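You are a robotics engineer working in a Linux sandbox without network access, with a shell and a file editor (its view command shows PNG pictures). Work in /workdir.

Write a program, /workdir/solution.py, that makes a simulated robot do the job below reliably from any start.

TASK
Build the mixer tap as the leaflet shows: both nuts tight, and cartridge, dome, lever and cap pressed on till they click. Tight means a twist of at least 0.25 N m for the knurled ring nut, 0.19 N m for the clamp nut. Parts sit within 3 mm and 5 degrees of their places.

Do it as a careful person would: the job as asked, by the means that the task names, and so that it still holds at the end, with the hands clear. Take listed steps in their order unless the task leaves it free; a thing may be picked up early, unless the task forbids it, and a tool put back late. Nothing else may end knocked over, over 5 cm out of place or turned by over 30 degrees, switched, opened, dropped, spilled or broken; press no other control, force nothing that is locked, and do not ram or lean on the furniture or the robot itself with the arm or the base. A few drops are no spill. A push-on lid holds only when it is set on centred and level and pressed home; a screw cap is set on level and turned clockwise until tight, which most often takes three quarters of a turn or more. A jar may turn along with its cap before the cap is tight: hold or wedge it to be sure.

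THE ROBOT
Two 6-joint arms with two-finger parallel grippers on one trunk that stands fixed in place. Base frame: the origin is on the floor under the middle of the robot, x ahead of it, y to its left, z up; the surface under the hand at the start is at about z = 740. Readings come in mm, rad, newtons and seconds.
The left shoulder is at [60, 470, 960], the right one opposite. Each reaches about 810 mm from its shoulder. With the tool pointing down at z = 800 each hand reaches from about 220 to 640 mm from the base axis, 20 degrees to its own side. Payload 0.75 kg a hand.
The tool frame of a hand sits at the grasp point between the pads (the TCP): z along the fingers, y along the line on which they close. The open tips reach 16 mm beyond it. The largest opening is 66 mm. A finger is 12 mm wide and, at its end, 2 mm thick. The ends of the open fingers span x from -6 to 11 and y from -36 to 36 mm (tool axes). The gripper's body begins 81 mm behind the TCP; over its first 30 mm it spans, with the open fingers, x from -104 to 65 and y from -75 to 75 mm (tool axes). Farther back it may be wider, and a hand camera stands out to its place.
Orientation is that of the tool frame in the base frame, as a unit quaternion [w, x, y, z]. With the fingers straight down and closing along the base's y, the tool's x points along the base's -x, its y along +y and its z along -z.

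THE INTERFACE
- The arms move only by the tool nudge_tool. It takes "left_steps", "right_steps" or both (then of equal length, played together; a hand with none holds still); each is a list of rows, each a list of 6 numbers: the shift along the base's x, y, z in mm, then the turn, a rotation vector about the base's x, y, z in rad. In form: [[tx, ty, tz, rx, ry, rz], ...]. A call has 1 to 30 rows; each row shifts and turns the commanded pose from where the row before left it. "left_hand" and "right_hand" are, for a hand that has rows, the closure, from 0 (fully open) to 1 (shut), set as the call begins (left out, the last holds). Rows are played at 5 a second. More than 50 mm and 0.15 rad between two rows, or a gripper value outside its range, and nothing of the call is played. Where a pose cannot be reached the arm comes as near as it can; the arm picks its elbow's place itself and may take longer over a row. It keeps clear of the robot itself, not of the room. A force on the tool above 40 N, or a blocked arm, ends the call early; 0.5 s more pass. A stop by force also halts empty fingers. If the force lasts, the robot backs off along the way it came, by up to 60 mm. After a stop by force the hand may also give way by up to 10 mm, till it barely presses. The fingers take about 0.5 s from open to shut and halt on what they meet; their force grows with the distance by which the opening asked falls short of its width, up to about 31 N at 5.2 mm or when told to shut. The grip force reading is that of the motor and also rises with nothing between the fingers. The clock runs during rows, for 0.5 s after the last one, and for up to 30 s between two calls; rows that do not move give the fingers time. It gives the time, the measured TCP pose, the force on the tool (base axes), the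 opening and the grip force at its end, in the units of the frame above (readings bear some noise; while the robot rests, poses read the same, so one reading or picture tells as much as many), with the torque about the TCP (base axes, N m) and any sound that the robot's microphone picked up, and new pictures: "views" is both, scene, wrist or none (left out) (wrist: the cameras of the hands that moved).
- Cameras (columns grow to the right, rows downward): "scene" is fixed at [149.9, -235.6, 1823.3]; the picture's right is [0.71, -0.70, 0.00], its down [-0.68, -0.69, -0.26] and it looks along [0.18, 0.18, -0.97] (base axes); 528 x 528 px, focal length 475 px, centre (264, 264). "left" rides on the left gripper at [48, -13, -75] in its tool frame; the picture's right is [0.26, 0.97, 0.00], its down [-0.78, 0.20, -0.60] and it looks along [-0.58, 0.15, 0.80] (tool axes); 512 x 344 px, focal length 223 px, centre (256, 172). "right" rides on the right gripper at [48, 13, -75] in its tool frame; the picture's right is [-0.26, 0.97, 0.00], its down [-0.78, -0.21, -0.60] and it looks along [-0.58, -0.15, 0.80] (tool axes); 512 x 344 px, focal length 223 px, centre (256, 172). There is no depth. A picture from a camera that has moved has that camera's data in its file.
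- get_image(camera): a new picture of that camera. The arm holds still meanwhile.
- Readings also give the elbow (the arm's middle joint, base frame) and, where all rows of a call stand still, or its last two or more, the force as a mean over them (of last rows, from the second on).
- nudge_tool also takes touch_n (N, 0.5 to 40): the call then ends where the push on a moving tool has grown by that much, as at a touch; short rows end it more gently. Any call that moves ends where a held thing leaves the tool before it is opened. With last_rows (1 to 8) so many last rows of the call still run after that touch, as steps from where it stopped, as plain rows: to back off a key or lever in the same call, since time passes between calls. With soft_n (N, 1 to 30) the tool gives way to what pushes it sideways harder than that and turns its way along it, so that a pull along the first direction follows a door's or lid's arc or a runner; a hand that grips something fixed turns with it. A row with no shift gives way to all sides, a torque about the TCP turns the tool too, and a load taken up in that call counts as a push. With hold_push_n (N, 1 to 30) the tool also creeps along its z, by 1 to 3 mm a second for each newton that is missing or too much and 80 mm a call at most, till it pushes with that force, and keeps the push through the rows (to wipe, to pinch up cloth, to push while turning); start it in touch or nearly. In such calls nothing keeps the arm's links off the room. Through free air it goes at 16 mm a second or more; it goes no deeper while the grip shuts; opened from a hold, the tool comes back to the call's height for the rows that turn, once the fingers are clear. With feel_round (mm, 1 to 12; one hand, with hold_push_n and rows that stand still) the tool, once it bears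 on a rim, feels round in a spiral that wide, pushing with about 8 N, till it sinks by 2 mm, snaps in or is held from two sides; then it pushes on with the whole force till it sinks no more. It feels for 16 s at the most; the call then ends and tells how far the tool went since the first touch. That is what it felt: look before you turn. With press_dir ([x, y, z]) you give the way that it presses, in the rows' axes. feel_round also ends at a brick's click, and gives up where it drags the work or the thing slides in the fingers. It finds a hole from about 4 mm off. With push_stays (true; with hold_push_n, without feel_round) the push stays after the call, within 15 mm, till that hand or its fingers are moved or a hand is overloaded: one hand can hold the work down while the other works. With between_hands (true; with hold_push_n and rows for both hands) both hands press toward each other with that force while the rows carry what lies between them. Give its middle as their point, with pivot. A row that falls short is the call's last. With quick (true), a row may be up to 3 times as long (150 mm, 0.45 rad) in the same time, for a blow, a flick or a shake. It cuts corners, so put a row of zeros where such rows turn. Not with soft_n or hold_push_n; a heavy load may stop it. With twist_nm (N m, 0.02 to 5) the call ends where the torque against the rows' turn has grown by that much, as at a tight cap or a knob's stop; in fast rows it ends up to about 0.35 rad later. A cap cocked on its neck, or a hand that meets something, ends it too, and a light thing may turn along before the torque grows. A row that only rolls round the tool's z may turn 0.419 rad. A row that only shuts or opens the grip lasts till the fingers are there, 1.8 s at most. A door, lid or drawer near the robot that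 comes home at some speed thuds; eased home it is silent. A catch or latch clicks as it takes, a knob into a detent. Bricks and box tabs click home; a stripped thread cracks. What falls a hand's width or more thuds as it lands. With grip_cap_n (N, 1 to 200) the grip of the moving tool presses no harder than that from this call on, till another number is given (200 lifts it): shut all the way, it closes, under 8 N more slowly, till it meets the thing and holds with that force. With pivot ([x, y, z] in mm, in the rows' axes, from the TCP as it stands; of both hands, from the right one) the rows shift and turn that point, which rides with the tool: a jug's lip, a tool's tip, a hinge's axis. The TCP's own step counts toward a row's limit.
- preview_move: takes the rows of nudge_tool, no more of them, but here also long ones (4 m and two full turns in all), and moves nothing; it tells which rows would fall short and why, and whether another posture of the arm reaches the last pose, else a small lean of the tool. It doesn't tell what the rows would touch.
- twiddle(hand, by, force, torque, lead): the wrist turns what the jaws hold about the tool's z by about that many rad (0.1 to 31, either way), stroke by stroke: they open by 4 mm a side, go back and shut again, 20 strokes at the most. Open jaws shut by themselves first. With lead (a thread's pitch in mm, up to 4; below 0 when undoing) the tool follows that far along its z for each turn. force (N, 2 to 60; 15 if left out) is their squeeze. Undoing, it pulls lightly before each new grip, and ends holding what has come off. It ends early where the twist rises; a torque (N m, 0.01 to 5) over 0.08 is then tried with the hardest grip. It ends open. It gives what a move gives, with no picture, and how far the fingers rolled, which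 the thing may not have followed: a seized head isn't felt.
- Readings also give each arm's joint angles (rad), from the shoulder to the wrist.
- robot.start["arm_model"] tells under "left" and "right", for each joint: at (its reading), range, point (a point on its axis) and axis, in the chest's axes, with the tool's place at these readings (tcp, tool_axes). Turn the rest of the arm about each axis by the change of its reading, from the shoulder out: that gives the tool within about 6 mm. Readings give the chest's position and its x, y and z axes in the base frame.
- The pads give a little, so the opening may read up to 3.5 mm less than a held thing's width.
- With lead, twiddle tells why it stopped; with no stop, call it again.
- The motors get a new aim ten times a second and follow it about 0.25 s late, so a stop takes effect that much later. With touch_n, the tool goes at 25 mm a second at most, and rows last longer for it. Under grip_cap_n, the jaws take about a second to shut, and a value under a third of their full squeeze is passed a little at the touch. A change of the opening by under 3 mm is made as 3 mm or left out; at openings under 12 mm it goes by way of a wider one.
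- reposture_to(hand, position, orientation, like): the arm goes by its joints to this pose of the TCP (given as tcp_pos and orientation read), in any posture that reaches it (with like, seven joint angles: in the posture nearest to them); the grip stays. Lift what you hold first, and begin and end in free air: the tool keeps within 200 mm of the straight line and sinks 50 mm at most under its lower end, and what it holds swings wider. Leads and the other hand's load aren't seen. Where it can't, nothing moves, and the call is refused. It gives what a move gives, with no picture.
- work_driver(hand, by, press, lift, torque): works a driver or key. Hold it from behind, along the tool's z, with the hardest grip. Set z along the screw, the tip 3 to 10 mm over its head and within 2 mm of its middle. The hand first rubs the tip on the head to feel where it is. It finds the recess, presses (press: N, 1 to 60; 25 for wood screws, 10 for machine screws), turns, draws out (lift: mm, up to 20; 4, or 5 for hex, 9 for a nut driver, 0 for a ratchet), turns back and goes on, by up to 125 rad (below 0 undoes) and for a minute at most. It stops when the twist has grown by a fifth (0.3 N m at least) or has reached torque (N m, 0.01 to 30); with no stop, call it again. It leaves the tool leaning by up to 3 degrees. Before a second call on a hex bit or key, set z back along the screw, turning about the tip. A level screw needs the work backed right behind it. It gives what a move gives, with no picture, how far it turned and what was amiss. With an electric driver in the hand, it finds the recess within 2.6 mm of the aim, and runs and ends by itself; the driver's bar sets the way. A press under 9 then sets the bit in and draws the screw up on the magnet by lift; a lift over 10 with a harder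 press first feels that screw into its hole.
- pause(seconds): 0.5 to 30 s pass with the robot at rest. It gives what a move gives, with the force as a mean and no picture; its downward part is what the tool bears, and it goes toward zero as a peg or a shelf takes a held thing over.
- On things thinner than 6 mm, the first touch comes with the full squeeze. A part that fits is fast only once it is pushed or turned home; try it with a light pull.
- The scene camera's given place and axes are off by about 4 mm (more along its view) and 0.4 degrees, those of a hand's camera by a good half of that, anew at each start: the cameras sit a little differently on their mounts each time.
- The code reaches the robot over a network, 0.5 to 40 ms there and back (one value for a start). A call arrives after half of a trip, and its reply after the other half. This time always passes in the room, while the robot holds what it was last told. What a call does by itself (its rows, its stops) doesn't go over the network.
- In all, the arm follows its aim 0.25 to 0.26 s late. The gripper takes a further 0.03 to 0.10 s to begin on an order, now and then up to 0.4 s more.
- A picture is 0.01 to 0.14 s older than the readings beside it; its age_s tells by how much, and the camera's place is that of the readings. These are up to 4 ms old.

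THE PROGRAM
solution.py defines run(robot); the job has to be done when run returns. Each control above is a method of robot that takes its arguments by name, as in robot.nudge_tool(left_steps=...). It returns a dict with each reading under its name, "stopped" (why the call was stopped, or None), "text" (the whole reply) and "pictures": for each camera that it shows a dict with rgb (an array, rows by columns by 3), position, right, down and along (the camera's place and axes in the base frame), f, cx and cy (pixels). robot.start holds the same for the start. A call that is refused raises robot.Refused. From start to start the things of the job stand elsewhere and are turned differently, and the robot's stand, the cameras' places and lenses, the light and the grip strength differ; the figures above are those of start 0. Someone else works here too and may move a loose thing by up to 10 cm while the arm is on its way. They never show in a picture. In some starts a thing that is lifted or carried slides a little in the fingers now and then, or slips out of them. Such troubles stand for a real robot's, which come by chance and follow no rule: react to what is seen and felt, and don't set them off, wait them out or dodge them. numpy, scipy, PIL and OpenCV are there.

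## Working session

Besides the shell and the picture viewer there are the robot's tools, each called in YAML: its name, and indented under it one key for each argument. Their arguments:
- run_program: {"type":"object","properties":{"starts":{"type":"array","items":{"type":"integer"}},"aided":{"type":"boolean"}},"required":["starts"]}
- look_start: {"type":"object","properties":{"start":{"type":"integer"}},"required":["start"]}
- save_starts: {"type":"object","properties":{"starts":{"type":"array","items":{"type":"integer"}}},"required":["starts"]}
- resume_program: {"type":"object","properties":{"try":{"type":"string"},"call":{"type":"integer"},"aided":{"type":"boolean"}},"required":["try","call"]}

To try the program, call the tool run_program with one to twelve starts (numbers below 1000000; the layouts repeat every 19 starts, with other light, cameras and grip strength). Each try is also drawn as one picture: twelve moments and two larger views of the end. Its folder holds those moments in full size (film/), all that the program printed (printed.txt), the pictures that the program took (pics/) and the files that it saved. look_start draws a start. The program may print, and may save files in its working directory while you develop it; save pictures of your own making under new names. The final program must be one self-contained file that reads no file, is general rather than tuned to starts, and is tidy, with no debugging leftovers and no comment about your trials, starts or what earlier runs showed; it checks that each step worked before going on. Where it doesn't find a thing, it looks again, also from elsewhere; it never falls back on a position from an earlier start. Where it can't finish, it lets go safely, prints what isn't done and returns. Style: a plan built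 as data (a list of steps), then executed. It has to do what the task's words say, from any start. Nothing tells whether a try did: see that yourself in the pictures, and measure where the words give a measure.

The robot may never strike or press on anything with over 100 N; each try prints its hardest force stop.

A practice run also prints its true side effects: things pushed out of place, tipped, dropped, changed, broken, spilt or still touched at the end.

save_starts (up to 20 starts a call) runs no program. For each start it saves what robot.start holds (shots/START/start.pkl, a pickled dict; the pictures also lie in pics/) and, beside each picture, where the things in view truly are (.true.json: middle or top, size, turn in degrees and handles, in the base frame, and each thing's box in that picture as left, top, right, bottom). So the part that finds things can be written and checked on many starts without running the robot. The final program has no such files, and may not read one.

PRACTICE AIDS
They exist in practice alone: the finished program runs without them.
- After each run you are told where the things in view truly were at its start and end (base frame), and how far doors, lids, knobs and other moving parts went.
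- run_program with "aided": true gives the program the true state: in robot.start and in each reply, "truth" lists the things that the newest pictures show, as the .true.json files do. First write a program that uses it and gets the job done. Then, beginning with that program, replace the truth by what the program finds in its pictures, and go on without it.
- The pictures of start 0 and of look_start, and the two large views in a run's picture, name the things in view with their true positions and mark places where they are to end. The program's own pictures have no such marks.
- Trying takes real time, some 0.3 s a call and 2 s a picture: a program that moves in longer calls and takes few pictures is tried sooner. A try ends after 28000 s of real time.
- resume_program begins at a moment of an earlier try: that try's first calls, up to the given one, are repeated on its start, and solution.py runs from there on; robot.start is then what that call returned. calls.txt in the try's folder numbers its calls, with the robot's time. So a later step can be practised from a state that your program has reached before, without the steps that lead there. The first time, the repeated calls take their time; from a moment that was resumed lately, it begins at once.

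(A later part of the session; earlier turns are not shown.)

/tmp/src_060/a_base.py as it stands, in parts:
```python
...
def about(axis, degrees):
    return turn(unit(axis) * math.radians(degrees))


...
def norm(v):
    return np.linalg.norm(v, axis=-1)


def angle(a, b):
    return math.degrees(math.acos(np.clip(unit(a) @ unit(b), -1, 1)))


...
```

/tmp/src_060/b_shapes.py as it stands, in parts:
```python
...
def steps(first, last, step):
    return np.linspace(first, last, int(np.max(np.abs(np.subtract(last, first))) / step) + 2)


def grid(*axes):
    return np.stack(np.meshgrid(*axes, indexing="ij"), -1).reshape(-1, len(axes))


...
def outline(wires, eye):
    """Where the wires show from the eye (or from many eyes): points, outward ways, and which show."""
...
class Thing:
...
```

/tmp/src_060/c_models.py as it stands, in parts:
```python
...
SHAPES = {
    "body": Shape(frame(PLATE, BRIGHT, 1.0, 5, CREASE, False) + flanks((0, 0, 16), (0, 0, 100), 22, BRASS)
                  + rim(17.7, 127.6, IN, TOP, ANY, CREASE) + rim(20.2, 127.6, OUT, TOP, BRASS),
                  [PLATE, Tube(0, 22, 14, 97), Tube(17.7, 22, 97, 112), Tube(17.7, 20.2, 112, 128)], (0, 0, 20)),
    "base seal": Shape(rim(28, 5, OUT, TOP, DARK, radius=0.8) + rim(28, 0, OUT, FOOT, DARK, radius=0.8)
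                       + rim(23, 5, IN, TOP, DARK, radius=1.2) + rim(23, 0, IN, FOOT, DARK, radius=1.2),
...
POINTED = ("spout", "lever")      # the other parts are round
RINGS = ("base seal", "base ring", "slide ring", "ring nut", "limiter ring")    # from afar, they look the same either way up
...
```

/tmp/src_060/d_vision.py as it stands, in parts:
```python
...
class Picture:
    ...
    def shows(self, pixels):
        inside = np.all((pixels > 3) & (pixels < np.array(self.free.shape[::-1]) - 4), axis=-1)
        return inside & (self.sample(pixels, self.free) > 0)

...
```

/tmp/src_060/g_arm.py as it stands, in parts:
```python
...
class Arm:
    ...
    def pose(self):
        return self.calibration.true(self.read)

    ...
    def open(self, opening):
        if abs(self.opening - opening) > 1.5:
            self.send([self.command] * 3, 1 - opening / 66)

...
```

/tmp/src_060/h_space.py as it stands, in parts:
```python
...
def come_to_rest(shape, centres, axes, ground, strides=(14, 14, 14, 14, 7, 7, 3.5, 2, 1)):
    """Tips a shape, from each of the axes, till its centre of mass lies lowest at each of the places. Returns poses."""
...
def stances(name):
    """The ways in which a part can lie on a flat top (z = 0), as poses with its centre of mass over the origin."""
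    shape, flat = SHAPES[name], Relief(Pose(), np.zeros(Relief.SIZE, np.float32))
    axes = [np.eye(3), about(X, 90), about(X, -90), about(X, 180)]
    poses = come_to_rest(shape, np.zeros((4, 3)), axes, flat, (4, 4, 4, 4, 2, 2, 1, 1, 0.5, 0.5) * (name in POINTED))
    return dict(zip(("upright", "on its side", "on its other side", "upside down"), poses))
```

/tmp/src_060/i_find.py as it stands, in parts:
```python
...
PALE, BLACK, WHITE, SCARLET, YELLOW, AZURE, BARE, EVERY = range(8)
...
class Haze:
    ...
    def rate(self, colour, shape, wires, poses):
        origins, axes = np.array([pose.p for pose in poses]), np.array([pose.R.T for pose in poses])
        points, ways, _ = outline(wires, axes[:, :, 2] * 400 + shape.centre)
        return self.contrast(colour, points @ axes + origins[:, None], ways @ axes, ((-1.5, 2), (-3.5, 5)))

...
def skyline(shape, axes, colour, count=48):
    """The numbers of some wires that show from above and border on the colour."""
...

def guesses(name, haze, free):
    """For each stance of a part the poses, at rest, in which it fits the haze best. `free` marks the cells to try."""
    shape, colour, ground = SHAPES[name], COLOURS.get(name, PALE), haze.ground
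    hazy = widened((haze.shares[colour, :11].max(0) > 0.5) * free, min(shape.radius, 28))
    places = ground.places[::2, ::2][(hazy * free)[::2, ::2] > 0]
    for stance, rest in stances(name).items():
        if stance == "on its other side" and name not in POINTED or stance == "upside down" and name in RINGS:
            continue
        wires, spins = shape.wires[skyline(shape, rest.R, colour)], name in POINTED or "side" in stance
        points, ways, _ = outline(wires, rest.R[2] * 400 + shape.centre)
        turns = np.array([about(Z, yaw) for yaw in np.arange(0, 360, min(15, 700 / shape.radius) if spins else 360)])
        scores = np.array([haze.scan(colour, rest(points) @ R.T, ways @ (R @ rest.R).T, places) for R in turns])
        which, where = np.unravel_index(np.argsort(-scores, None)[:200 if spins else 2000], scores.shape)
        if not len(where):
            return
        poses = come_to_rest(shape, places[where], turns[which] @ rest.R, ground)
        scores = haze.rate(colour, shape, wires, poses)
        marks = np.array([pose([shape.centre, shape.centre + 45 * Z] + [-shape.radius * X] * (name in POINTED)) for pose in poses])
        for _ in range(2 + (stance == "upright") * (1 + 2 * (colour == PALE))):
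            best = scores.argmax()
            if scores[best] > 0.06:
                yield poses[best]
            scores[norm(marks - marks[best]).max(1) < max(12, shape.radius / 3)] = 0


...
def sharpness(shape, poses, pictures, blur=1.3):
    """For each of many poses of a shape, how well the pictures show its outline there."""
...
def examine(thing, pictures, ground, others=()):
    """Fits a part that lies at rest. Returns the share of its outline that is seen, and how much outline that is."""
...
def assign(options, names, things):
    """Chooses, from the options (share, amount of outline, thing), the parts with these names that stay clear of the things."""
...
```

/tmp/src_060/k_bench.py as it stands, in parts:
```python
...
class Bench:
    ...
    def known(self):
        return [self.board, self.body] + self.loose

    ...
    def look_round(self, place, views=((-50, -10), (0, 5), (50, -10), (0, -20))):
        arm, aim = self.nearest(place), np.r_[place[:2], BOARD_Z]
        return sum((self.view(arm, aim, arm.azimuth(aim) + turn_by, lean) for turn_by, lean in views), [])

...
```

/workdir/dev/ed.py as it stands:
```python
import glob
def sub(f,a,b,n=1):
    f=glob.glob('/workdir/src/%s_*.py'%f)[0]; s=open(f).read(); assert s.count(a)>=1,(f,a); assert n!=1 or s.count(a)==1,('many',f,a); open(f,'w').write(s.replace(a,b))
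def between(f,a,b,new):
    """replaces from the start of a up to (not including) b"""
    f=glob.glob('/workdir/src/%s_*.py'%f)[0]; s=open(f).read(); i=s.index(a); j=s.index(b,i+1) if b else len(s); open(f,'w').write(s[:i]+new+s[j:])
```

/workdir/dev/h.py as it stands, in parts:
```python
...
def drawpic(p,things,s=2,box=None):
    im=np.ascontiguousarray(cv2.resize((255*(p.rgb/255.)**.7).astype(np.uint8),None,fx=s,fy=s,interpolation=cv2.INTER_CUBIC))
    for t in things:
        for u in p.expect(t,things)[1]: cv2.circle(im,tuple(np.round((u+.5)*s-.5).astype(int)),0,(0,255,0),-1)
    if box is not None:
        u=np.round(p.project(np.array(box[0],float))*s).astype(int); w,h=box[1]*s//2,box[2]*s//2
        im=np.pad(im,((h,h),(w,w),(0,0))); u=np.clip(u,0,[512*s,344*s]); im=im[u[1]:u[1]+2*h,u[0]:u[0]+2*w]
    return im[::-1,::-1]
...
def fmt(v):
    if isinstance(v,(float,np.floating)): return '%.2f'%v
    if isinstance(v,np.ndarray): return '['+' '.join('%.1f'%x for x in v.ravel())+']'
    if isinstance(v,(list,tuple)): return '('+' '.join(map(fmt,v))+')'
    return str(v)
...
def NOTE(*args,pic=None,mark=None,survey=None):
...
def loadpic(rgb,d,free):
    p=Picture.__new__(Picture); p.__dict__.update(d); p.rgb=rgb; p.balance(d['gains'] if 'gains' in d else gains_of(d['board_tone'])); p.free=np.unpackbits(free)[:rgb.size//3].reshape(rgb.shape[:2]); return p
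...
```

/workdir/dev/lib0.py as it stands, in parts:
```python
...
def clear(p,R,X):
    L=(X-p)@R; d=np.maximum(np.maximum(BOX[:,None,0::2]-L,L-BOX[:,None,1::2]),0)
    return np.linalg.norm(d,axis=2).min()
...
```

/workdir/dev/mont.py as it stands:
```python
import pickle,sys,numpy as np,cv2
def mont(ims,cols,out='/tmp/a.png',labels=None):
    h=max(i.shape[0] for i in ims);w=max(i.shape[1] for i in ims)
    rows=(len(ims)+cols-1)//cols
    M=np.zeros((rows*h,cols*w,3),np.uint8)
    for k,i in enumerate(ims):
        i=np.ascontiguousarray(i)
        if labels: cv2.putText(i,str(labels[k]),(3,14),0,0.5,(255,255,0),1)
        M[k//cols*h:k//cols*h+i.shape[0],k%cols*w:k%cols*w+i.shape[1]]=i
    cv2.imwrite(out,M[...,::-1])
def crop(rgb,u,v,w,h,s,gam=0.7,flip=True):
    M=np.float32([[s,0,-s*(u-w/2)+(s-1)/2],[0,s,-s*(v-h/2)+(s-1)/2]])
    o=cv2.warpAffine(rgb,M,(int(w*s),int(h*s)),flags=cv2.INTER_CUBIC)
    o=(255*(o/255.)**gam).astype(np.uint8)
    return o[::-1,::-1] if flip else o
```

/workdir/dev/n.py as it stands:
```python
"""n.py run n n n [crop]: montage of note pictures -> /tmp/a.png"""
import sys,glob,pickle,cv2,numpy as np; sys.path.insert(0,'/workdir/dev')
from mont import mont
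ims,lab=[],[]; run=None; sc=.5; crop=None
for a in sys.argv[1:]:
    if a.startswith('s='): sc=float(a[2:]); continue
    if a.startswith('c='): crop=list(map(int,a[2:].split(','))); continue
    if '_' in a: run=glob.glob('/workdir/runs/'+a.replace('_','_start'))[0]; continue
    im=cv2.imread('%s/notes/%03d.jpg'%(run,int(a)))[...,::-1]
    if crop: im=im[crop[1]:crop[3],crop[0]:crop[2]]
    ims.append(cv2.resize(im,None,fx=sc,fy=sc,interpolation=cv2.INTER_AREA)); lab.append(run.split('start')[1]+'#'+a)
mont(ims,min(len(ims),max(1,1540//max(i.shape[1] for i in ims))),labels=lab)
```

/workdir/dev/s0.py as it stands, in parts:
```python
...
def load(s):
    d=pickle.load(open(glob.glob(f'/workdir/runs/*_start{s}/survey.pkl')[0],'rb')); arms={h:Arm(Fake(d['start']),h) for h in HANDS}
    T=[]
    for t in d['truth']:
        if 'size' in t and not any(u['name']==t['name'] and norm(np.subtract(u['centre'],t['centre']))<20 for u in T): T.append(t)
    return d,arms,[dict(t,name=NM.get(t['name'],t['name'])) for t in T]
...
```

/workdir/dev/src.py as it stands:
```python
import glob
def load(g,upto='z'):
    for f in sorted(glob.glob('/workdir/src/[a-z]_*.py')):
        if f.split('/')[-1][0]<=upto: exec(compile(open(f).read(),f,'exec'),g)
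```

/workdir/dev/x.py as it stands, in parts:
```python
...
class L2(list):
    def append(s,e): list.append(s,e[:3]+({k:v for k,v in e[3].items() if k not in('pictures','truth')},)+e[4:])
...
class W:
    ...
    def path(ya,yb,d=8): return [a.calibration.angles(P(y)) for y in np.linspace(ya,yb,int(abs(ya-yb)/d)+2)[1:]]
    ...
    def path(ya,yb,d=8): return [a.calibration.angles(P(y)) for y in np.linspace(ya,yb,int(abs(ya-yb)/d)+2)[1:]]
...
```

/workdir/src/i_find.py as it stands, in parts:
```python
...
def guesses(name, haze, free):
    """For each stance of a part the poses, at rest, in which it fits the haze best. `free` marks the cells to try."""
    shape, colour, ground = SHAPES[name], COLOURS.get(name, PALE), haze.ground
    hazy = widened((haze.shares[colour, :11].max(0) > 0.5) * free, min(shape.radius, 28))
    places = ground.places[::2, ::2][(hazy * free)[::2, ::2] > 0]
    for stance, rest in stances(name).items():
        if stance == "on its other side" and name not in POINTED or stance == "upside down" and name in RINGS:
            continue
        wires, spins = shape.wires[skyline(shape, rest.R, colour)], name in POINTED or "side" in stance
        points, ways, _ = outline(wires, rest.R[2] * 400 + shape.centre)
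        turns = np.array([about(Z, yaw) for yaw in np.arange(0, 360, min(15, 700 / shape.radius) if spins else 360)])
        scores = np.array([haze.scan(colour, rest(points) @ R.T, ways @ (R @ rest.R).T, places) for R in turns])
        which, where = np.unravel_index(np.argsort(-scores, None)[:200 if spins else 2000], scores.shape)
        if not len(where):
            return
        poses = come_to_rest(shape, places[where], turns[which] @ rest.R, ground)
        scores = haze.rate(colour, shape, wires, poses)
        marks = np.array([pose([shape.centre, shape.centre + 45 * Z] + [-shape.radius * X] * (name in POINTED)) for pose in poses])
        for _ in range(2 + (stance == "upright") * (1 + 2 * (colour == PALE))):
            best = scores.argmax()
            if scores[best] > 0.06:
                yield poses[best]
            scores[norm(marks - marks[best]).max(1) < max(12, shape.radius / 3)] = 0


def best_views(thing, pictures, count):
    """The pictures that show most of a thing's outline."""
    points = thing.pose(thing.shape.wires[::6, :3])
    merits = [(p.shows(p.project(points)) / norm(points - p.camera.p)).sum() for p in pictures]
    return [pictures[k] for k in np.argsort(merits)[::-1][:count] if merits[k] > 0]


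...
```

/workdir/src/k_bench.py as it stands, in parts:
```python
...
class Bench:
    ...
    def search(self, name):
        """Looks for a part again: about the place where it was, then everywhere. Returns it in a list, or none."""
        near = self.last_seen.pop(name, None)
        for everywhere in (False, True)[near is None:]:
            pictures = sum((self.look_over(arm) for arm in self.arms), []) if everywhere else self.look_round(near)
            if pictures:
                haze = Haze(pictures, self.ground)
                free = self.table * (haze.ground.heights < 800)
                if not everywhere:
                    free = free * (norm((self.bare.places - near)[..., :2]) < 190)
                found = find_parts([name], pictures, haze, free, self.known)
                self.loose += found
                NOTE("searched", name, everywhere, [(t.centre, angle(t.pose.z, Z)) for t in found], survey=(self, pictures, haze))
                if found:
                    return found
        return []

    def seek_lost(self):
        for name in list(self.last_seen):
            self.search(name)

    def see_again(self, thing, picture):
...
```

View /tmp/a.png

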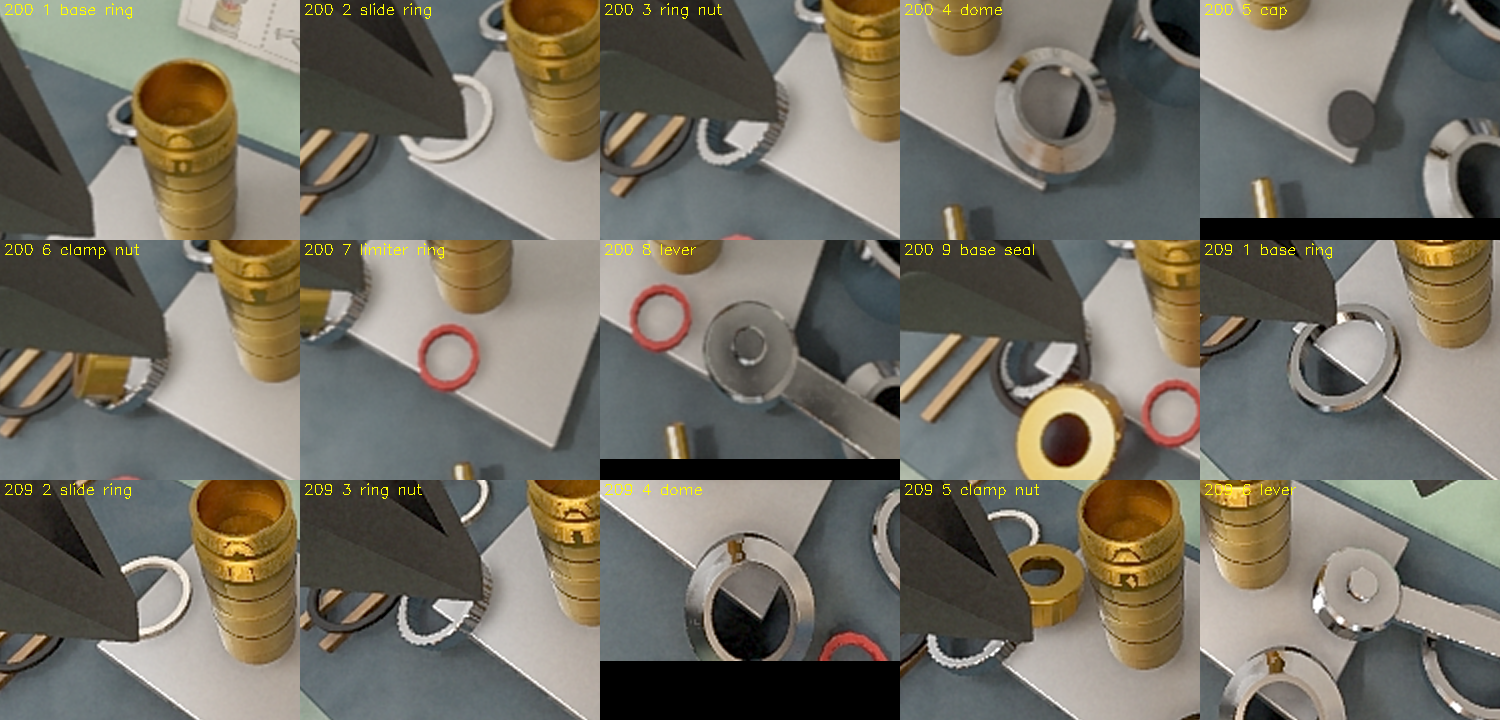

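```bash
cd /workdir; python3 - <<'E'
import sys; sys.path.insert(0,'dev')
from ed import *
sub('i','''def guesses(name, haze, free):''','''def distinct_stances(name):
    """The stances of a part that look different: for each its name, its pose, and the turns about z that look different."""
    for stance, rest in stances(name).items():
        if not (stance == "on its other side" and name not in POINTED or stance == "upside down" and name in RINGS):
            stride = min(15, 700 / SHAPES[name].radius) if name in POINTED or "side" in stance else 360
            yield stance, rest, np.array([about(Z, yaw) for yaw in np.arange(0, 360, stride)])


def guesses(name, haze, free):''')
between('i','''    for stance, rest in stances(name).items():
        if stance == "on its other side"''','''        scores = np.array([haze.scan''','''    for stance, rest, turns in distinct_stances(name):
        wires = shape.wires[skyline(shape, rest.R, colour)]
        points, ways, _ = outline(wires, rest.R[2] * 400 + shape.centre)
''')
sub('i','[:200 if spins else 2000]','[:200 if len(turns) > 1 else 2000]')
s=open('src/i_find.py').read()
s+='''

def find_on_plate(name, pictures, ground, known):
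    """Seeks a part on the tap's plate, or leaning on it, where only its outline shows. Returns it in a list, or none."""
    shape, options = SHAPES[name], []
    for _, rest, turns in distinct_stances(name):
        stride = 4 if len(turns) == 1 else 9
        places = known[1].pose(grid(steps(-81, 81, stride), steps(-96, 96, stride), [0]))
        poses = come_to_rest(shape, np.repeat(places, len(turns[::2]), 0), np.tile(turns[::2] @ rest.R, (len(places), 1, 1)), ground)
        poses = [pose for pose in poses if pose(shape.centre)[2] < 810]
        for k in np.argsort(-sharpness(shape, poses, pictures, stride / 2))[:4]:
            thing = Thing(name, shape, poses[k])
            options.append((*examine(thing, pictures, ground, known[:2]), thing))
    OPTIONS.extend(options)
    return assign([option for option in options if option[0] > 0.45], [name], known[1:])
'''
open('src/i_find.py','w').write(s)
E
cd /tmp/w; export OMP_NUM_THREADS=1 OPENBLAS_NUM_THREADS=1; cat > q1.py <<'E'
import sys; sys.path.insert(0,'/workdir/dev')
from h import *
run=sys.argv[1]; other=sys.argv[2:] 
for k in range(1,10):
    try: name,pose,pics,truth=pickle.load(open('/workdir/runs/%s/q%d.pkl'%(run,k),'rb'))
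    except FileNotFoundError: continue
    f=pickle.load(open('/workdir/runs/%s/p%d.pkl'%(run,k),'rb')); pics=[loadpic(*p) for p in pics]
    T=[u for u in truth if u['name']==name]; T=min(T,key=lambda u:norm(u['centre']-pose.p))
    B=[u for u in truth if u['name']=='body'][0]; off=f.body.pose.p[:2]-B['centre'][:2]
    f.loose=[t for t in f.loose if not (t.name==name and norm(t.pose.p-pose.p)<1)]
    for n in (other or [name]):
        if other and (n==name or k>2): continue
        OPTIONS.clear(); t0=time.time(); r=find_on_plate(n,pics,f.ground,f.known); 
        best=sorted(OPTIONS,key=lambda o:-o[0])[:3]
        print(k,n,'| true',name,T['centre'][:2]+off,'t%d'%T['tilt'],'| found',[(fmt(t.centre),int(angle(t.pose.z,Z))) for t in r],[('%.2f'%o[0],int(o[1]),fmt(o[2].centre),int(angle(o[2].pose.z,Z))) for o in best],'%.1fs rss %d'%(time.time()-t0,resource.getrusage(0).ru_maxrss/1024),flush=True)
E
(python3 q1.py 061_start200 > q200.txt 2>&1 &  python3 q1.py 061_start209 > q209.txt 2>&1; wait); cat q200.txt q209.txt
```

```text
1 base ring | true base ring [535.1 -28.5] t19 | found [('[535.2 -29.4 771.1]', 20)] [('0.64', 85, '[535.2 -29.4 771.1]', 20), ('0.63', 84, '[535.3 -29.4 771.1]', 20), ('0.63', 85, '[535.3 -29.4 771.1]', 20)] 9.2s rss 241
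2 slide ring | true slide ring [451.1 -32.5] t0 | found [('[452.1 -31.4 773.6]', 0)] [('0.52', 159, '[452.1 -31.4 773.6]', 0), ('0.48', 158, '[452.4 -30.9 773.6]', 0), ('0.45', 73, '[539.8 -24.2 769.1]', 159)] 4.9s rss 244
3 ring nut | true ring nut [436.1 -28.5] t24 | found [('[436.9 -28.2 772.2]', 22)] [('0.67', 151, '[436.9 -28.2 772.2]', 22), ('0.67', 151, '[436.9 -28.2 772.2]', 22), ('0.62', 80, '[534.4 -30.4 772.1]', 16)] 7.1s rss 244
4 dome | true dome [ 451.1 -166.5] t0 | found [('[451.3 -166.3 787.1]', 0)] [('0.68', 261, '[451.3 -166.3 787.1]', 0), ('0.68', 261, '[451.3 -166.3 787.1]', 0), ('0.31', 86, '[527.0 -41.9 784.6]', 12)] 18.6s rss 289
5 cap | true cap [ 438.1 -167.5] t0 | found [('[536.3 -13.2 768.3]', 37)] [('0.59', 24, '[536.3 -13.2 768.3]', 37), ('0.58', 24, '[536.4 -13.2 768.1]', 37), ('0.53', 40, '[535.6 -14.6 767.2]', 142)] 21.4s rss 326
6 clamp nut | true clamp nut [429.1 -19.5] t58 | found [] [('0.11', 126, '[428.0 -10.9 780.5]', 90), ('0.11', 182, '[433.3 -25.7 777.7]', 150), ('0.11', 183, '[433.4 -25.8 777.8]', 150)] 15.9s rss 326
7 limiter ring | true limiter ring [ 434.1 -110.5] t0 | found [('[434.2 -109.9 774.1]', 0)] [('0.77', 142, '[434.2 -109.9 774.1]', 0), ('0.77', 142, '[434.2 -109.9 774.1]', 0), ('0.77', 142, '[434.2 -109.9 774.1]', 0)] 5.0s rss 326
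8 lever | true lever [ 431.1 -203.5] t5 | found [] [('0.25', 62, '[442.0 -23.9 791.5]', 139), ('0.23', 56, '[502.4 -48.3 788.3]', 89), ('0.23', 56, '[502.4 -48.5 788.2]', 89)] 35.7s rss 405
9 base seal | true base seal [420.1 -35.5] t36 | found [] [('0.25', 161, '[428.2 -27.7 770.6]', 18), ('0.25', 160, '[428.1 -27.4 770.2]', 19), ('0.24', 160, '[427.5 -26.7 770.0]', 162)] 6.5s rss 405
1 base ring | true base ring [397.9  -6.5] t0 | found [('[398.3 -6.9 775.5]', 0)] [('0.53', 220, '[398.3 -6.9 775.5]', 0), ('0.53', 220, '[398.3 -6.9 775.5]', 0), ('0.53', 220, '[398.4 -7.0 775.5]', 0)] 7.6s rss 240
2 slide ring | true slide ring [432.9  29.5] t0 | found [('[433.7 31.1 773.5]', 0)] [('0.48', 132, '[433.7 31.1 773.5]', 0), ('0.47', 132, '[433.7 31.0 773.5]', 0), ('0.47', 132, '[433.6 31.0 773.5]', 0)] 5.0s rss 242
3 ring nut | true ring nut [400.9  29.5] t21 | found [('[401.5 29.9 771.5]', 19)] [('0.77', 160, '[401.5 29.9 771.5]', 19), ('0.77', 159, '[401.5 29.9 771.6]', 20), ('0.77', 160, '[401.5 29.9 771.6]', 20)] 6.7s rss 242
4 dome | true dome [ 393.9 -107.5] t20 | found [('[393.0 -108.0 782.3]', 19)] [('0.68', 224, '[393.0 -108.0 782.3]', 19), ('0.67', 224, '[393.1 -108.0 782.3]', 19), ('0.67', 224, '[393.1 -108.0 782.3]', 19)] 19.1s rss 292
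5 clamp nut | true clamp nut [438.9  25.5] t17 | found [] [('0.32', 127, '[441.1 27.5 783.0]', 0), ('0.32', 128, '[441.3 27.1 783.0]', 0), ('0.32', 128, '[441.2 27.2 783.0]', 0)] 14.7s rss 292
6 lever | true lever [ 469.9 -146.5] t10 | found [] [('0.42', 105, '[395.5 -115.2 785.9]', 130), ('0.29', 63, '[490.1 10.2 790.2]', 82), ('0.29', 61, '[486.4 9.6 790.5]', 113)] 44.9s rss 398
```

```bash
cd /workdir; python3 - <<'E'
import sys; sys.path.insert(0,'dev')
from ed import *
between('i','''        scores = haze.rate(colour, shape, wires, poses)
''','''

def best_views''','''        count = 2 + (stance == "upright") * (1 + 2 * (colour == PALE))
        yield from best_apart(name, poses, haze.rate(colour, shape, wires, poses), count)
''')
sub('i','''def guesses(name, haze, free):''','''def best_apart(name, poses, scores, count):
    """Of many poses of a part, the best few that differ from each other."""
    shape = SHAPES[name]
    marks = np.array([pose([shape.centre, shape.centre + 45 * Z] + [-shape.radius * X] * (name in POINTED)) for pose in poses])
    for _ in range(count):
        best = scores.argmax()
        if scores[best] > 0.06:
            yield poses[best]
        scores[norm(marks - marks[best]).max(1) < max(12, shape.radius / 3)] = 0


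def guesses(name, haze, free):''')
between('i','''    for _, rest, turns in distinct_stances(name):
        stride = 4''','''    OPTIONS.extend(options)
    return assign([''','''    for _, rest, turns in distinct_stances(name):
        stride, tips = (4, (14, 14, 7, 7, 3.5)) if len(turns) == 1 else (8, ())
        places, poses, scores = known[1].pose(grid(steps(-84, 84, stride), steps(-100, 100, stride), [0])), [], []
        for R in turns:
            poses += come_to_rest(shape, places, [R @ rest.R] * len(places), ground, tips)
            scores += list(sharpness(shape, poses[-len(places):], pictures, stride / 2.5))
        for pose in best_apart(name, poses, np.multiply(scores, [pose(shape.centre)[2] < 810 for pose in poses]), 5):
            thing = Thing(name, shape, pose)
            options.append((*examine(thing, pictures, ground, known[:2]), thing))
''')
E
cd /tmp/w; export OMP_NUM_THREADS=1 OPENBLAS_NUM_THREADS=1; (python3 q1.py 061_start200 > q200.txt 2>&1 &  python3 q1.py 061_start209 > q209.txt 2>&1; wait); cat q200.txt q209.txt
```

```text
1 base ring | true base ring [535.1 -28.5] t19 | found [('[535.1 -29.5 771.4]', 20)] [('0.64', 84, '[535.1 -29.5 771.4]', 20), ('0.63', 84, '[535.2 -29.4 771.2]', 20), ('0.23', 151, '[529.6 -38.7 799.5]', 89)] 4.7s rss 171
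2 slide ring | true slide ring [451.1 -32.5] t0 | found [('[452.2 -31.3 773.6]', 0)] [('0.51', 159, '[452.2 -31.3 773.6]', 0), ('0.50', 159, '[452.3 -31.1 773.6]', 0), ('0.45', 74, '[539.7 -24.2 768.9]', 20)] 3.6s rss 207
3 ring nut | true ring nut [436.1 -28.5] t24 | found [('[436.9 -28.2 772.2]', 22)] [('0.67', 151, '[436.9 -28.2 772.2]', 22), ('0.67', 151, '[436.9 -28.2 772.3]', 22), ('0.60', 79, '[534.4 -30.6 772.3]', 16)] 3.6s rss 207
4 dome | true dome [ 451.1 -166.5] t0 | found [('[451.3 -166.3 787.1]', 0)] [('0.68', 261, '[451.3 -166.3 787.1]', 0), ('0.32', 85, '[526.8 -41.8 784.6]', 13), ('0.27', 64, '[415.1 -2.8 787.3]', 86)] 10.0s rss 221
5 cap | true cap [ 438.1 -167.5] t0 | found [('[536.1 -13.3 768.4]', 37)] [('0.59', 23, '[536.1 -13.3 768.4]', 37), ('0.58', 24, '[536.3 -13.2 768.3]', 37), ('0.49', 40, '[536.2 -14.6 767.1]', 141)] 11.0s rss 252
6 clamp nut | true clamp nut [429.1 -19.5] t58 | found [] [('0.11', 183, '[433.5 -25.9 778.3]', 150), ('0.11', 160, '[432.4 -22.0 779.9]', 27), ('0.11', 159, '[432.3 -22.0 780.0]', 27)] 8.9s rss 252
7 limiter ring | true limiter ring [ 434.1 -110.5] t0 | found [('[434.2 -109.9 774.1]', 0)] [('0.77', 142, '[434.2 -109.9 774.1]', 0), ('0.21', 28, '[516.1 -40.6 786.0]', 90), ('0.20', 28, '[516.1 -40.3 786.0]', 90)] 4.8s rss 252
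8 lever | true lever [ 431.1 -203.5] t5 | found [] [('0.43', 116, '[429.8 -44.2 784.4]', 176), ('0.28', 88, '[422.9 -20.4 781.2]', 168), ('0.27', 76, '[446.2 -33.3 790.0]', 89)] 31.8s rss 252
9 base seal | true base seal [420.1 -35.5] t36 | found [] [('0.36', 80, '[534.6 -29.3 769.3]', 13), ('0.34', 79, '[534.4 -27.8 768.7]', 14), ('0.25', 130, '[430.9 -66.9 797.9]', 89)] 5.2s rss 252
1 base ring | true base ring [397.9  -6.5] t0 | found [('[398.4 -7.0 775.5]', 0)] [('0.53', 220, '[398.4 -7.0 775.5]', 0), ('0.24', 119, '[380.2 65.0 785.5]', 89), ('0.18', 62, '[476.0 11.7 799.5]', 90)] 4.5s rss 166
2 slide ring | true slide ring [432.9  29.5] t0 | found [('[433.7 31.1 773.5]', 0)] [('0.47', 132, '[433.7 31.1 773.5]', 0), ('0.26', 106, '[434.2 34.6 774.4]', 25), ('0.21', 89, '[407.7 35.2 797.5]', 90)] 3.5s rss 204
3 ring nut | true ring nut [400.9  29.5] t21 | found [('[401.5 29.9 771.6]', 19)] [('0.77', 160, '[401.5 29.9 771.6]', 19), ('0.31', 45, '[455.1 23.5 797.9]', 89), ('0.26', 177, '[398.9 24.2 772.1]', 21)] 3.3s rss 204
4 dome | true dome [ 393.9 -107.5] t20 | found [('[393.0 -108.0 782.3]', 19)] [('0.68', 224, '[393.0 -108.0 782.3]', 19), ('0.36', 130, '[401.8 43.3 775.5]', 12), ('0.28', 64, '[406.8 36.5 797.9]', 94)] 9.8s rss 234
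5 clamp nut | true clamp nut [438.9  25.5] t17 | found [] [('0.32', 128, '[441.2 27.1 783.0]', 0), ('0.32', 126, '[440.9 28.0 783.0]', 0), ('0.30', 128, '[442.6 26.7 783.0]', 0)] 8.4s rss 234
6 lever | true lever [ 469.9 -146.5] t10 | found [('[464.1 -116.7 781.6]', 9)] [('0.73', 245, '[464.1 -116.7 781.6]', 9), ('0.58', 114, '[462.3 -118.7 788.4]', 143), ('0.40', 108, '[463.0 -115.9 788.1]', 90)] 35.9s rss 234
```

```bash
cd /tmp/w; export OMP_NUM_THREADS=1 OPENBLAS_NUM_THREADS=1; cat > q2.py <<'E'
import sys; sys.path.insert(0,'/workdir/dev')
from h import *
for run,k in (('061_start200',5),('061_start200',8)):
    name,pose,pics,truth=pickle.load(open('/workdir/runs/%s/q%d.pkl'%(run,k),'rb'))
    f=pickle.load(open('/workdir/runs/%s/p%d.pkl'%(run,k),'rb')); pics=[loadpic(*p) for p in pics]
    f.loose=[t for t in f.loose if not (t.name==name and norm(t.pose.p-pose.p)<1)]
    OPTIONS.clear(); find_on_plate(name,pics,f.ground,f.known)
    for o in OPTIONS: print('%.2f'%o[0],int(o[1]),o[2].centre,int(angle(o[2].pose.z,Z)))
    t=Thing(name,SHAPES[name],pose); print('true',[sharpness(t.shape,[pose],pics,b) for b in (1.6,3.2)],examine(t,pics,f.ground,f.known[:2]),t.centre)
    ims=[np.ascontiguousarray(drawpic(p,[t],1)) for p in pics]
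    if k==5: keep=ims
mont(keep+ims,4)
E
python3 q2.py
```

```text
0.59 23 [536.1 -13.3 768.4] 37
0.36 40 [435.2 -14.1 768.6] 44
0.58 24 [536.3 -13.2 768.3] 37
0.31 55 [429.1 -17.2 768.6] 63
0.49 19 [551.6 -25.1 768.8] 44
0.23 50 [ 516.  -181.7  769.8] 81
0.28 51 [431.9 -18.1 770.5] 64
0.23 51 [ 513.9 -181.7  769.7] 79
0.19 20 [547.7 -27.7 770.5] 108
0.32 34 [534.2 -14.7 768. ] 89
0.49 40 [536.2 -14.6 767.1] 141
0.15 93 [ 519.9 -187.3  770.1] 153
0.24 39 [545.1 -15.1 760.5] 179
0.15 84 [ 526.1 -186.4  767.2] 136
0.33 67 [433.7 -14.9 766.8] 136
true [array([0.6]), array([0.6])] (np.float64(0.6420784656009222), np.float64(67.30888604790651)) [ 437.6 -167.5  776. ]
0.17 145 [428.2  -8.9 779.3] 16
0.16 180 [416.  -16.7 779.2] 21
0.18 156 [422.5 -11.3 776.6] 20
0.22 244 [427.  -34.3 782. ] 0
0.16 189 [421.1 -30.2 782.6] 24
0.27 76 [446.2 -33.3 790. ] 89
0.22 66 [429.1  -6.9 779.4] 119
0.20 69 [448.8  -8.5 776.1] 89
0.26 61 [510.9 -72.7 790.1] 89
0.11 51 [500.8 -33.2 789.1] 82
0.20 56 [501.8 -49.3 787.6] 96
0.15 56 [434.4  -8.3 788.1] 104
0.19 70 [474.5 -27.1 788.1] 90
0.20 103 [ 530.1 -194.1  778.5] 90
0.22 76 [423.5  -1.2 784.3] 85
0.26 90 [413.1  -7.2 778.4] 176
0.43 116 [429.8 -44.2 784.4] 176
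0.19 58 [429.4   6.2 774. ] 173
0.28 88 [422.9 -20.4 781.2] 168
0.11 65 [422.6 -12.2 774.2] 165
true [array([0.4]), array([0.5])] (np.float64(0.5000245960566817), np.float64(251.01798443055998)) [ 435.4 -175.   786.7]
```

View /tmp/a.png

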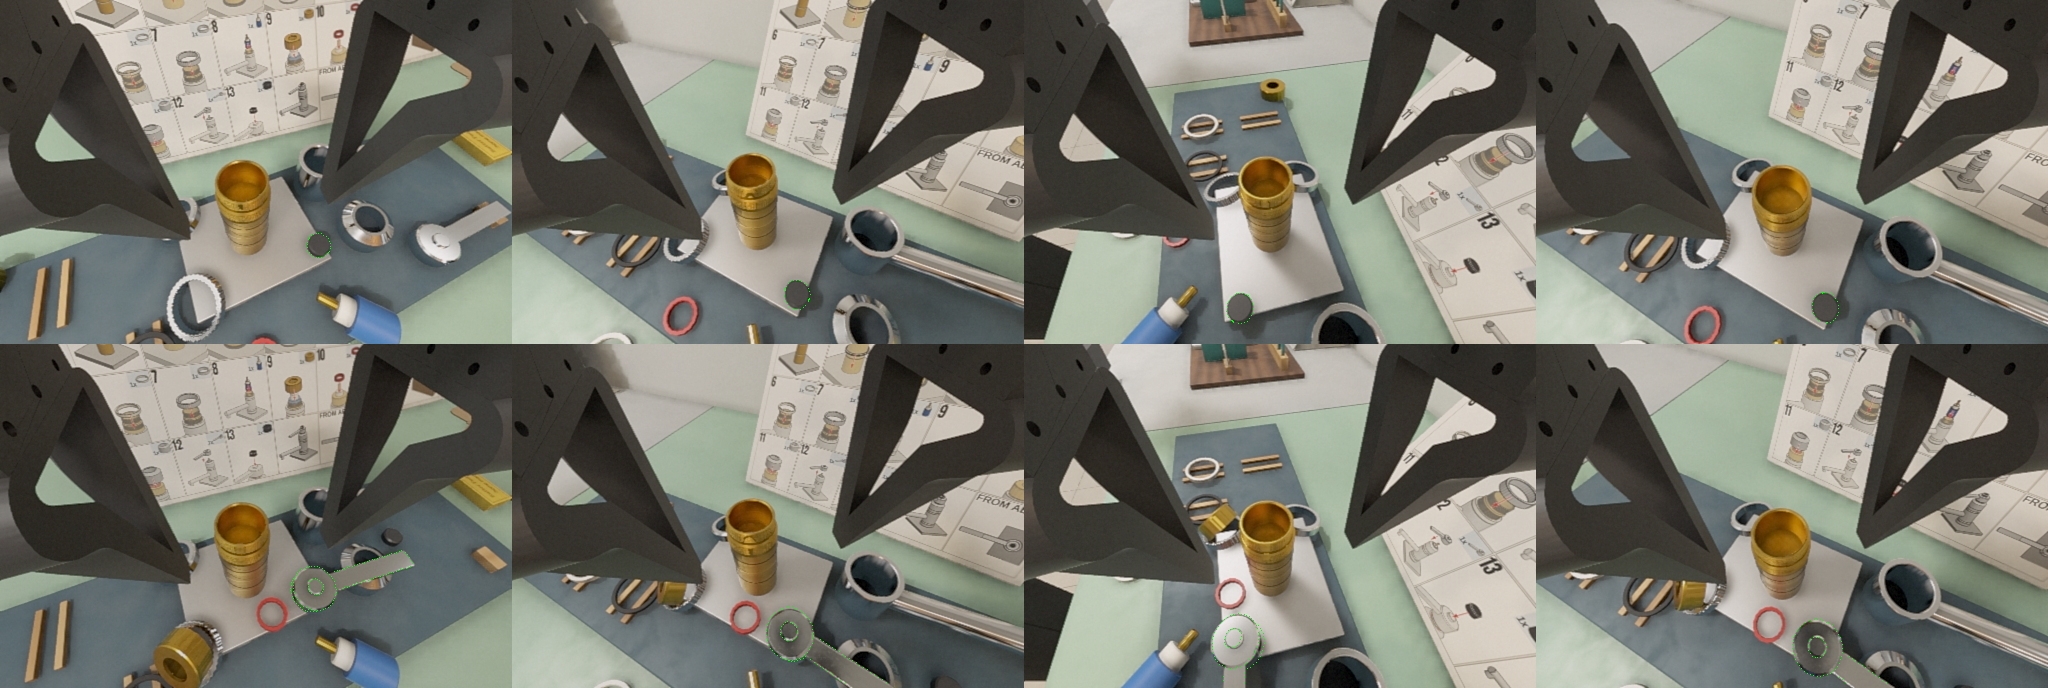

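```bash
cd /workdir; python3 - <<'E'
import sys; sys.path.insert(0,'dev')
from ed import *
sub('i','< 810 for pose in poses]), 5):','< 810 for pose in poses]), 12):')
sub('k','''                if found:
                    return found
        return []
''','''                if found:
                    return found
        pictures = self.look_round(self.body.pose.p)
        found = find_on_plate(name, pictures, self.ground, self.known) if pictures else []
        self.loose += found
        NOTE("searched the plate", name, [(t.centre, angle(t.pose.z, Z)) for t in found])
        return found
''')
sub('k','about the place where it was, then everywhere. Returns','where it was, then everywhere, then on the plate. Returns')
E
cd /tmp/w; export OMP_NUM_THREADS=1 OPENBLAS_NUM_THREADS=1; sed -i 's/^    f.loose=\[t for t in f.loose if not/    if not other: f.loose=[t for t in f.loose if not/' q1.py
(python3 q1.py 061_start200 > q200.txt 2>&1 &  python3 q1.py 061_start209 "base seal" "base ring" "slide ring" "ring nut" "cap" "dome" "clamp nut" "limiter ring" cartridge > q209.txt 2>&1; wait); cut -c1-230 q200.txt; cut -d'|' -f1,3 q209.txt | cut -c1-200
```

```text
1 base ring | true base ring [535.1 -28.5] t19 | found [('[535.1 -29.5 771.4]', 20)] [('0.64', 84, '[535.1 -29.5 771.4]', 20), ('0.64', 84, '[535.5 -29.3 770.8]', 20), ('0.63', 84, '[535.2 -29.4 771.2]', 20)] 6.9s rss 168
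2 slide ring | true slide ring [451.1 -32.5] t0 | found [('[452.2 -31.3 773.6]', 0)] [('0.51', 159, '[452.2 -31.3 773.6]', 0), ('0.50', 159, '[452.3 -31.1 773.6]', 0), ('0.45', 74, '[539.7 -24.2 768.9]', 20)] 4.6s rss 208
3 ring nut | true ring nut [436.1 -28.5] t24 | found [('[436.9 -28.2 772.2]', 22)] [('0.67', 151, '[436.9 -28.2 772.2]', 22), ('0.67', 151, '[436.9 -28.2 772.3]', 22), ('0.62', 79, '[534.3 -30.6 772.3]', 16)] 4.1s rss 208
4 dome | true dome [ 451.1 -166.5] t0 | found [('[451.3 -166.3 787.1]', 0)] [('0.68', 261, '[451.3 -166.3 787.1]', 0), ('0.32', 30, '[518.8 -76.5 798.0]', 89), ('0.32', 85, '[526.8 -41.8 784.6]', 13)] 8.7s rss 222
5 cap | true cap [ 438.1 -167.5] t0 | found [('[437.6 -167.5 776.0]', 0)] [('0.64', 67, '[437.6 -167.5 776.0]', 0), ('0.59', 23, '[536.1 -13.3 768.4]', 37), ('0.58', 24, '[536.3 -13.2 768.3]', 37)] 8.7s rss 227
6 clamp nut | true clamp nut [429.1 -19.5] t58 | found [] [('0.11', 183, '[433.5 -25.9 778.3]', 150), ('0.11', 131, '[415.4 -6.2 782.1]', 91), ('0.11', 124, '[427.9 -10.7 780.5]', 90)] 8.5s rss 227
7 limiter ring | true limiter ring [ 434.1 -110.5] t0 | found [('[434.2 -109.9 774.1]', 0)] [('0.77', 142, '[434.2 -109.9 774.1]', 0), ('0.21', 28, '[516.1 -40.6 786.0]', 90), ('0.20', 28, '[516.1 -40.3 786.0]', 90)] 4.7s rss 227
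8 lever | true lever [ 431.1 -203.5] t5 | found [] [('0.43', 116, '[429.8 -44.2 784.4]', 176), ('0.42', 61, '[526.7 -57.5 790.1]', 89), ('0.35', 116, '[432.9 -185.6 788.3]', 90)] 42.7s rss 227
9 base seal | true base seal [420.1 -35.5] t36 | found [] [('0.36', 80, '[534.6 -29.3 769.3]', 13), ('0.34', 79, '[534.4 -27.8 768.7]', 14), ('0.32', 73, '[543.0 -32.9 768.6]', 26)] 6.9s rss 227
1 base seal | found [] [('0.30', 220, '[397.4 -8.3 772.5]', 0), ('0.27', 204, '[404.1 -5.7 772.5]', 0), ('0.26', 223, '[396.8 -9.3 772.5]', 0)] 6.5s rss 169
1 slide ring | found [] [('0.37', 213, '[398.0 -4.5 773.6]', 0), ('0.31', 134, '[397.2 -2.6 797.4]', 89), ('0.30', 135, '[396.9 -2.7 797.4]', 90)] 6.1s rss 204
1 ring nut | found [] [('0.34', 218, '[398.5 -8.8 776.0]', 0), ('0.25', 46, '[504.6 -48.9 797.9]', 90), ('0.23', 38, '[507.0 -2.5 797.8]', 90)] 5.5s rss 204
1 cap | found [('[521.8 -102.8 766.3]', 58)] [('0.48', 51, '[521.8 -102.8 766.3]', 58), ('0.47', 51, '[521.7 -104.1 766.6]', 59), ('0.45', 43, '[521.7 -88.6 766.6]', 59)] 11.7s rss 227
1 dome | found [] [('0.33', 32, '[491.6 -15.3 797.9]', 89), ('0.28', 145, '[398.9 -8.3 785.0]', 179), ('0.25', 31, '[489.7 -17.1 798.0]', 89)] 11.2s rss 227
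1 clamp nut | found [] [('0.17', 49, '[489.6 -9.0 794.5]', 90), ('0.14', 64, '[478.6 6.8 794.5]', 90), ('0.13', 53, '[483.8 -8.7 794.4]', 90)] 10.7s rss 227
1 limiter ring | found [] [('0.26', 32, '[396.5 -146.5 772.0]', 90), ('0.25', 32, '[396.1 -146.7 772.0]', 89), ('0.24', 32, '[396.0 -146.9 772.0]', 90)] 5.9s rss 227
1 cartridge | found [] [('0.12', 125, '[404.0 -2.8 787.4]', 90), ('0.10', 122, '[408.9 -5.8 787.4]', 90), ('0.09', 134, '[396.2 -5.8 794.0]', 0)] 11.9s rss 227
2 base seal | found [] [('0.33', 138, '[435.1 25.7 772.5]', 0), ('0.33', 136, '[435.8 26.1 772.5]', 0), ('0.30', 145, '[428.1 30.3 772.5]', 0)] 7.1s rss 227
2 base ring | found [] [('0.38', 146, '[430.9 27.1 775.4]', 0), ('0.24', 113, '[403.7 59.2 785.5]', 90), ('0.19', 105, '[408.1 55.4 785.5]', 90)] 7.5s rss 227
2 ring nut | found [] [('0.62', 141, '[431.1 27.9 775.9]', 0), ('0.32', 47, '[452.4 23.4 797.8]', 89), ('0.31', 46, '[426.6 32.1 797.8]', 90)] 6.2s rss 227
2 cap | found [('[521.8 -102.9 766.4]', 59)] [('0.48', 51, '[521.8 -102.9 766.4]', 59), ('0.48', 19, '[424.6 40.2 771.2]', 75), ('0.48', 51, '[521.8 -104.2 766.3]', 59)] 13.8s rss 227
2 dome | found [] [('0.31', 33, '[491.0 -17.4 798.0]', 89), ('0.29', 45, '[489.1 -0.6 798.0]', 90), ('0.28', 32, '[491.8 -13.1 797.9]', 89)] 13.7s rss 227
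2 clamp nut | found [] [('0.15', 65, '[474.5 11.2 794.5]', 89), ('0.14', 56, '[489.7 -11.2 794.4]', 90), ('0.13', 67, '[477.6 6.4 794.4]', 90)] 11.8s rss 227
2 limiter ring | found [] [('0.25', 29, '[475.7 19.1 786.0]', 89), ('0.21', 29, '[479.2 23.8 786.0]', 89), ('0.20', 26, '[479.8 24.3 786.0]', 90)] 6.7s rss 227
2 cartridge | found [] [('0.13', 85, '[428.0 28.4 794.0]', 0), ('0.10', 121, '[488.4 -133.7 773.4]', 90), ('0.10', 107, '[419.6 20.0 787.5]', 89)] 11.2s rss 227
```

```bash
cd /workdir; awk '$1>975 && $1<986' runs/061_start200/trace.txt | cut -c1-220; python3 dev/n.py 061_200 34 s=1
```

```text
975.5 r follow<go<travel n13 [430.4 -111.4 828.1] sp91 miss [0.4 -0.7 -1.2] dq [-0.1 -0.1 0.5 -0.0 -0.7 -0.0] lead [0.1 -0.6 -0.1 0.2 0.1 -0.1] off [0.2 0.5 -0.1] F[0.8 0.7 3.7] w66 
976.2 r look<pick<go n1 [430.3 -111.4 827.9] sp91  lead [0.0 -0.6 -0.1 0.2 0.1 -0.1] off [0.2 0.5 -0.1] F[1.5 1.2 3.1] w66 
977.6 r open<pick<go n3 [429.8 -111.7 826.7] sp91  lead [-0.1 -0.8 0.0 0.4 -0.1 -0.5] off [0.2 0.5 -0.1] F[-1.6 -1.2 1.9] w50 
979.4 r follow<go<approach n6 [431.9 -109.2 800.0] sp89 miss [-0.5 1.1 0.6] dq [0.2 0.2 -0.6 -0.1 0.7 0.3] lead [-0.3 -0.8 0.0 0.4 -0.8 -0.8] off [0.2 0.5 -0.1] F[-6.2 -6.3 2.4] w50 
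980.3 r follow<settle<approach n2 [434.2 -110.5 799.9] sp89 miss [1.6 -0.6 -0.1] dq [-0.1 0.1 -0.2 -0.2 0.0 0.4] lead [-0.2 -0.9 0.2 0.4 -0.8 -0.6] off [0.2 0.5 -0.1] F[-3.5 -3.2 2.1] w50 
981.3 r follow<settle<approach n2 [431.8 -111.0 799.6] sp89 miss [-0.7 -0.9 -0.2] dq [0.0 -0.1 0.2 -0.1 0.1 0.1] lead [-0.2 -0.9 0.0 0.5 -0.4 -0.8] off [0.2 0.5 -0.1] F[-7.1 -6.0 1.3] w50 
982.8 r follow<go<move n5 [435.5 -106.7 795.2] sp89 miss [2.1 3.3 7.8] dq [0.0 -0.6 -0.4 0.2 0.2 0.5] lead [-0.2 -0.1 0.8 0.2 -0.9 -1.3] off [0.2 0.5 -0.1] F[-2.0 -0.9 15.5] w50 
983.8 l relax<recover<go n2 [247.5 450.8 1051.8] sp251  lead [0.7 -0.0 -0.8 -0.2 0.5 0.7] off [0.0 -1.2 -2.0] F[-0.5 0.3 -1.0] w66 
984.7 r relax<recover<go n2 [435.5 -106.5 795.4] sp89  lead [-0.1 -1.2 0.3 0.3 -0.6 -0.8] off [0.2 0.5 -0.1] F[-1.8 -1.7 4.0] w50 
```

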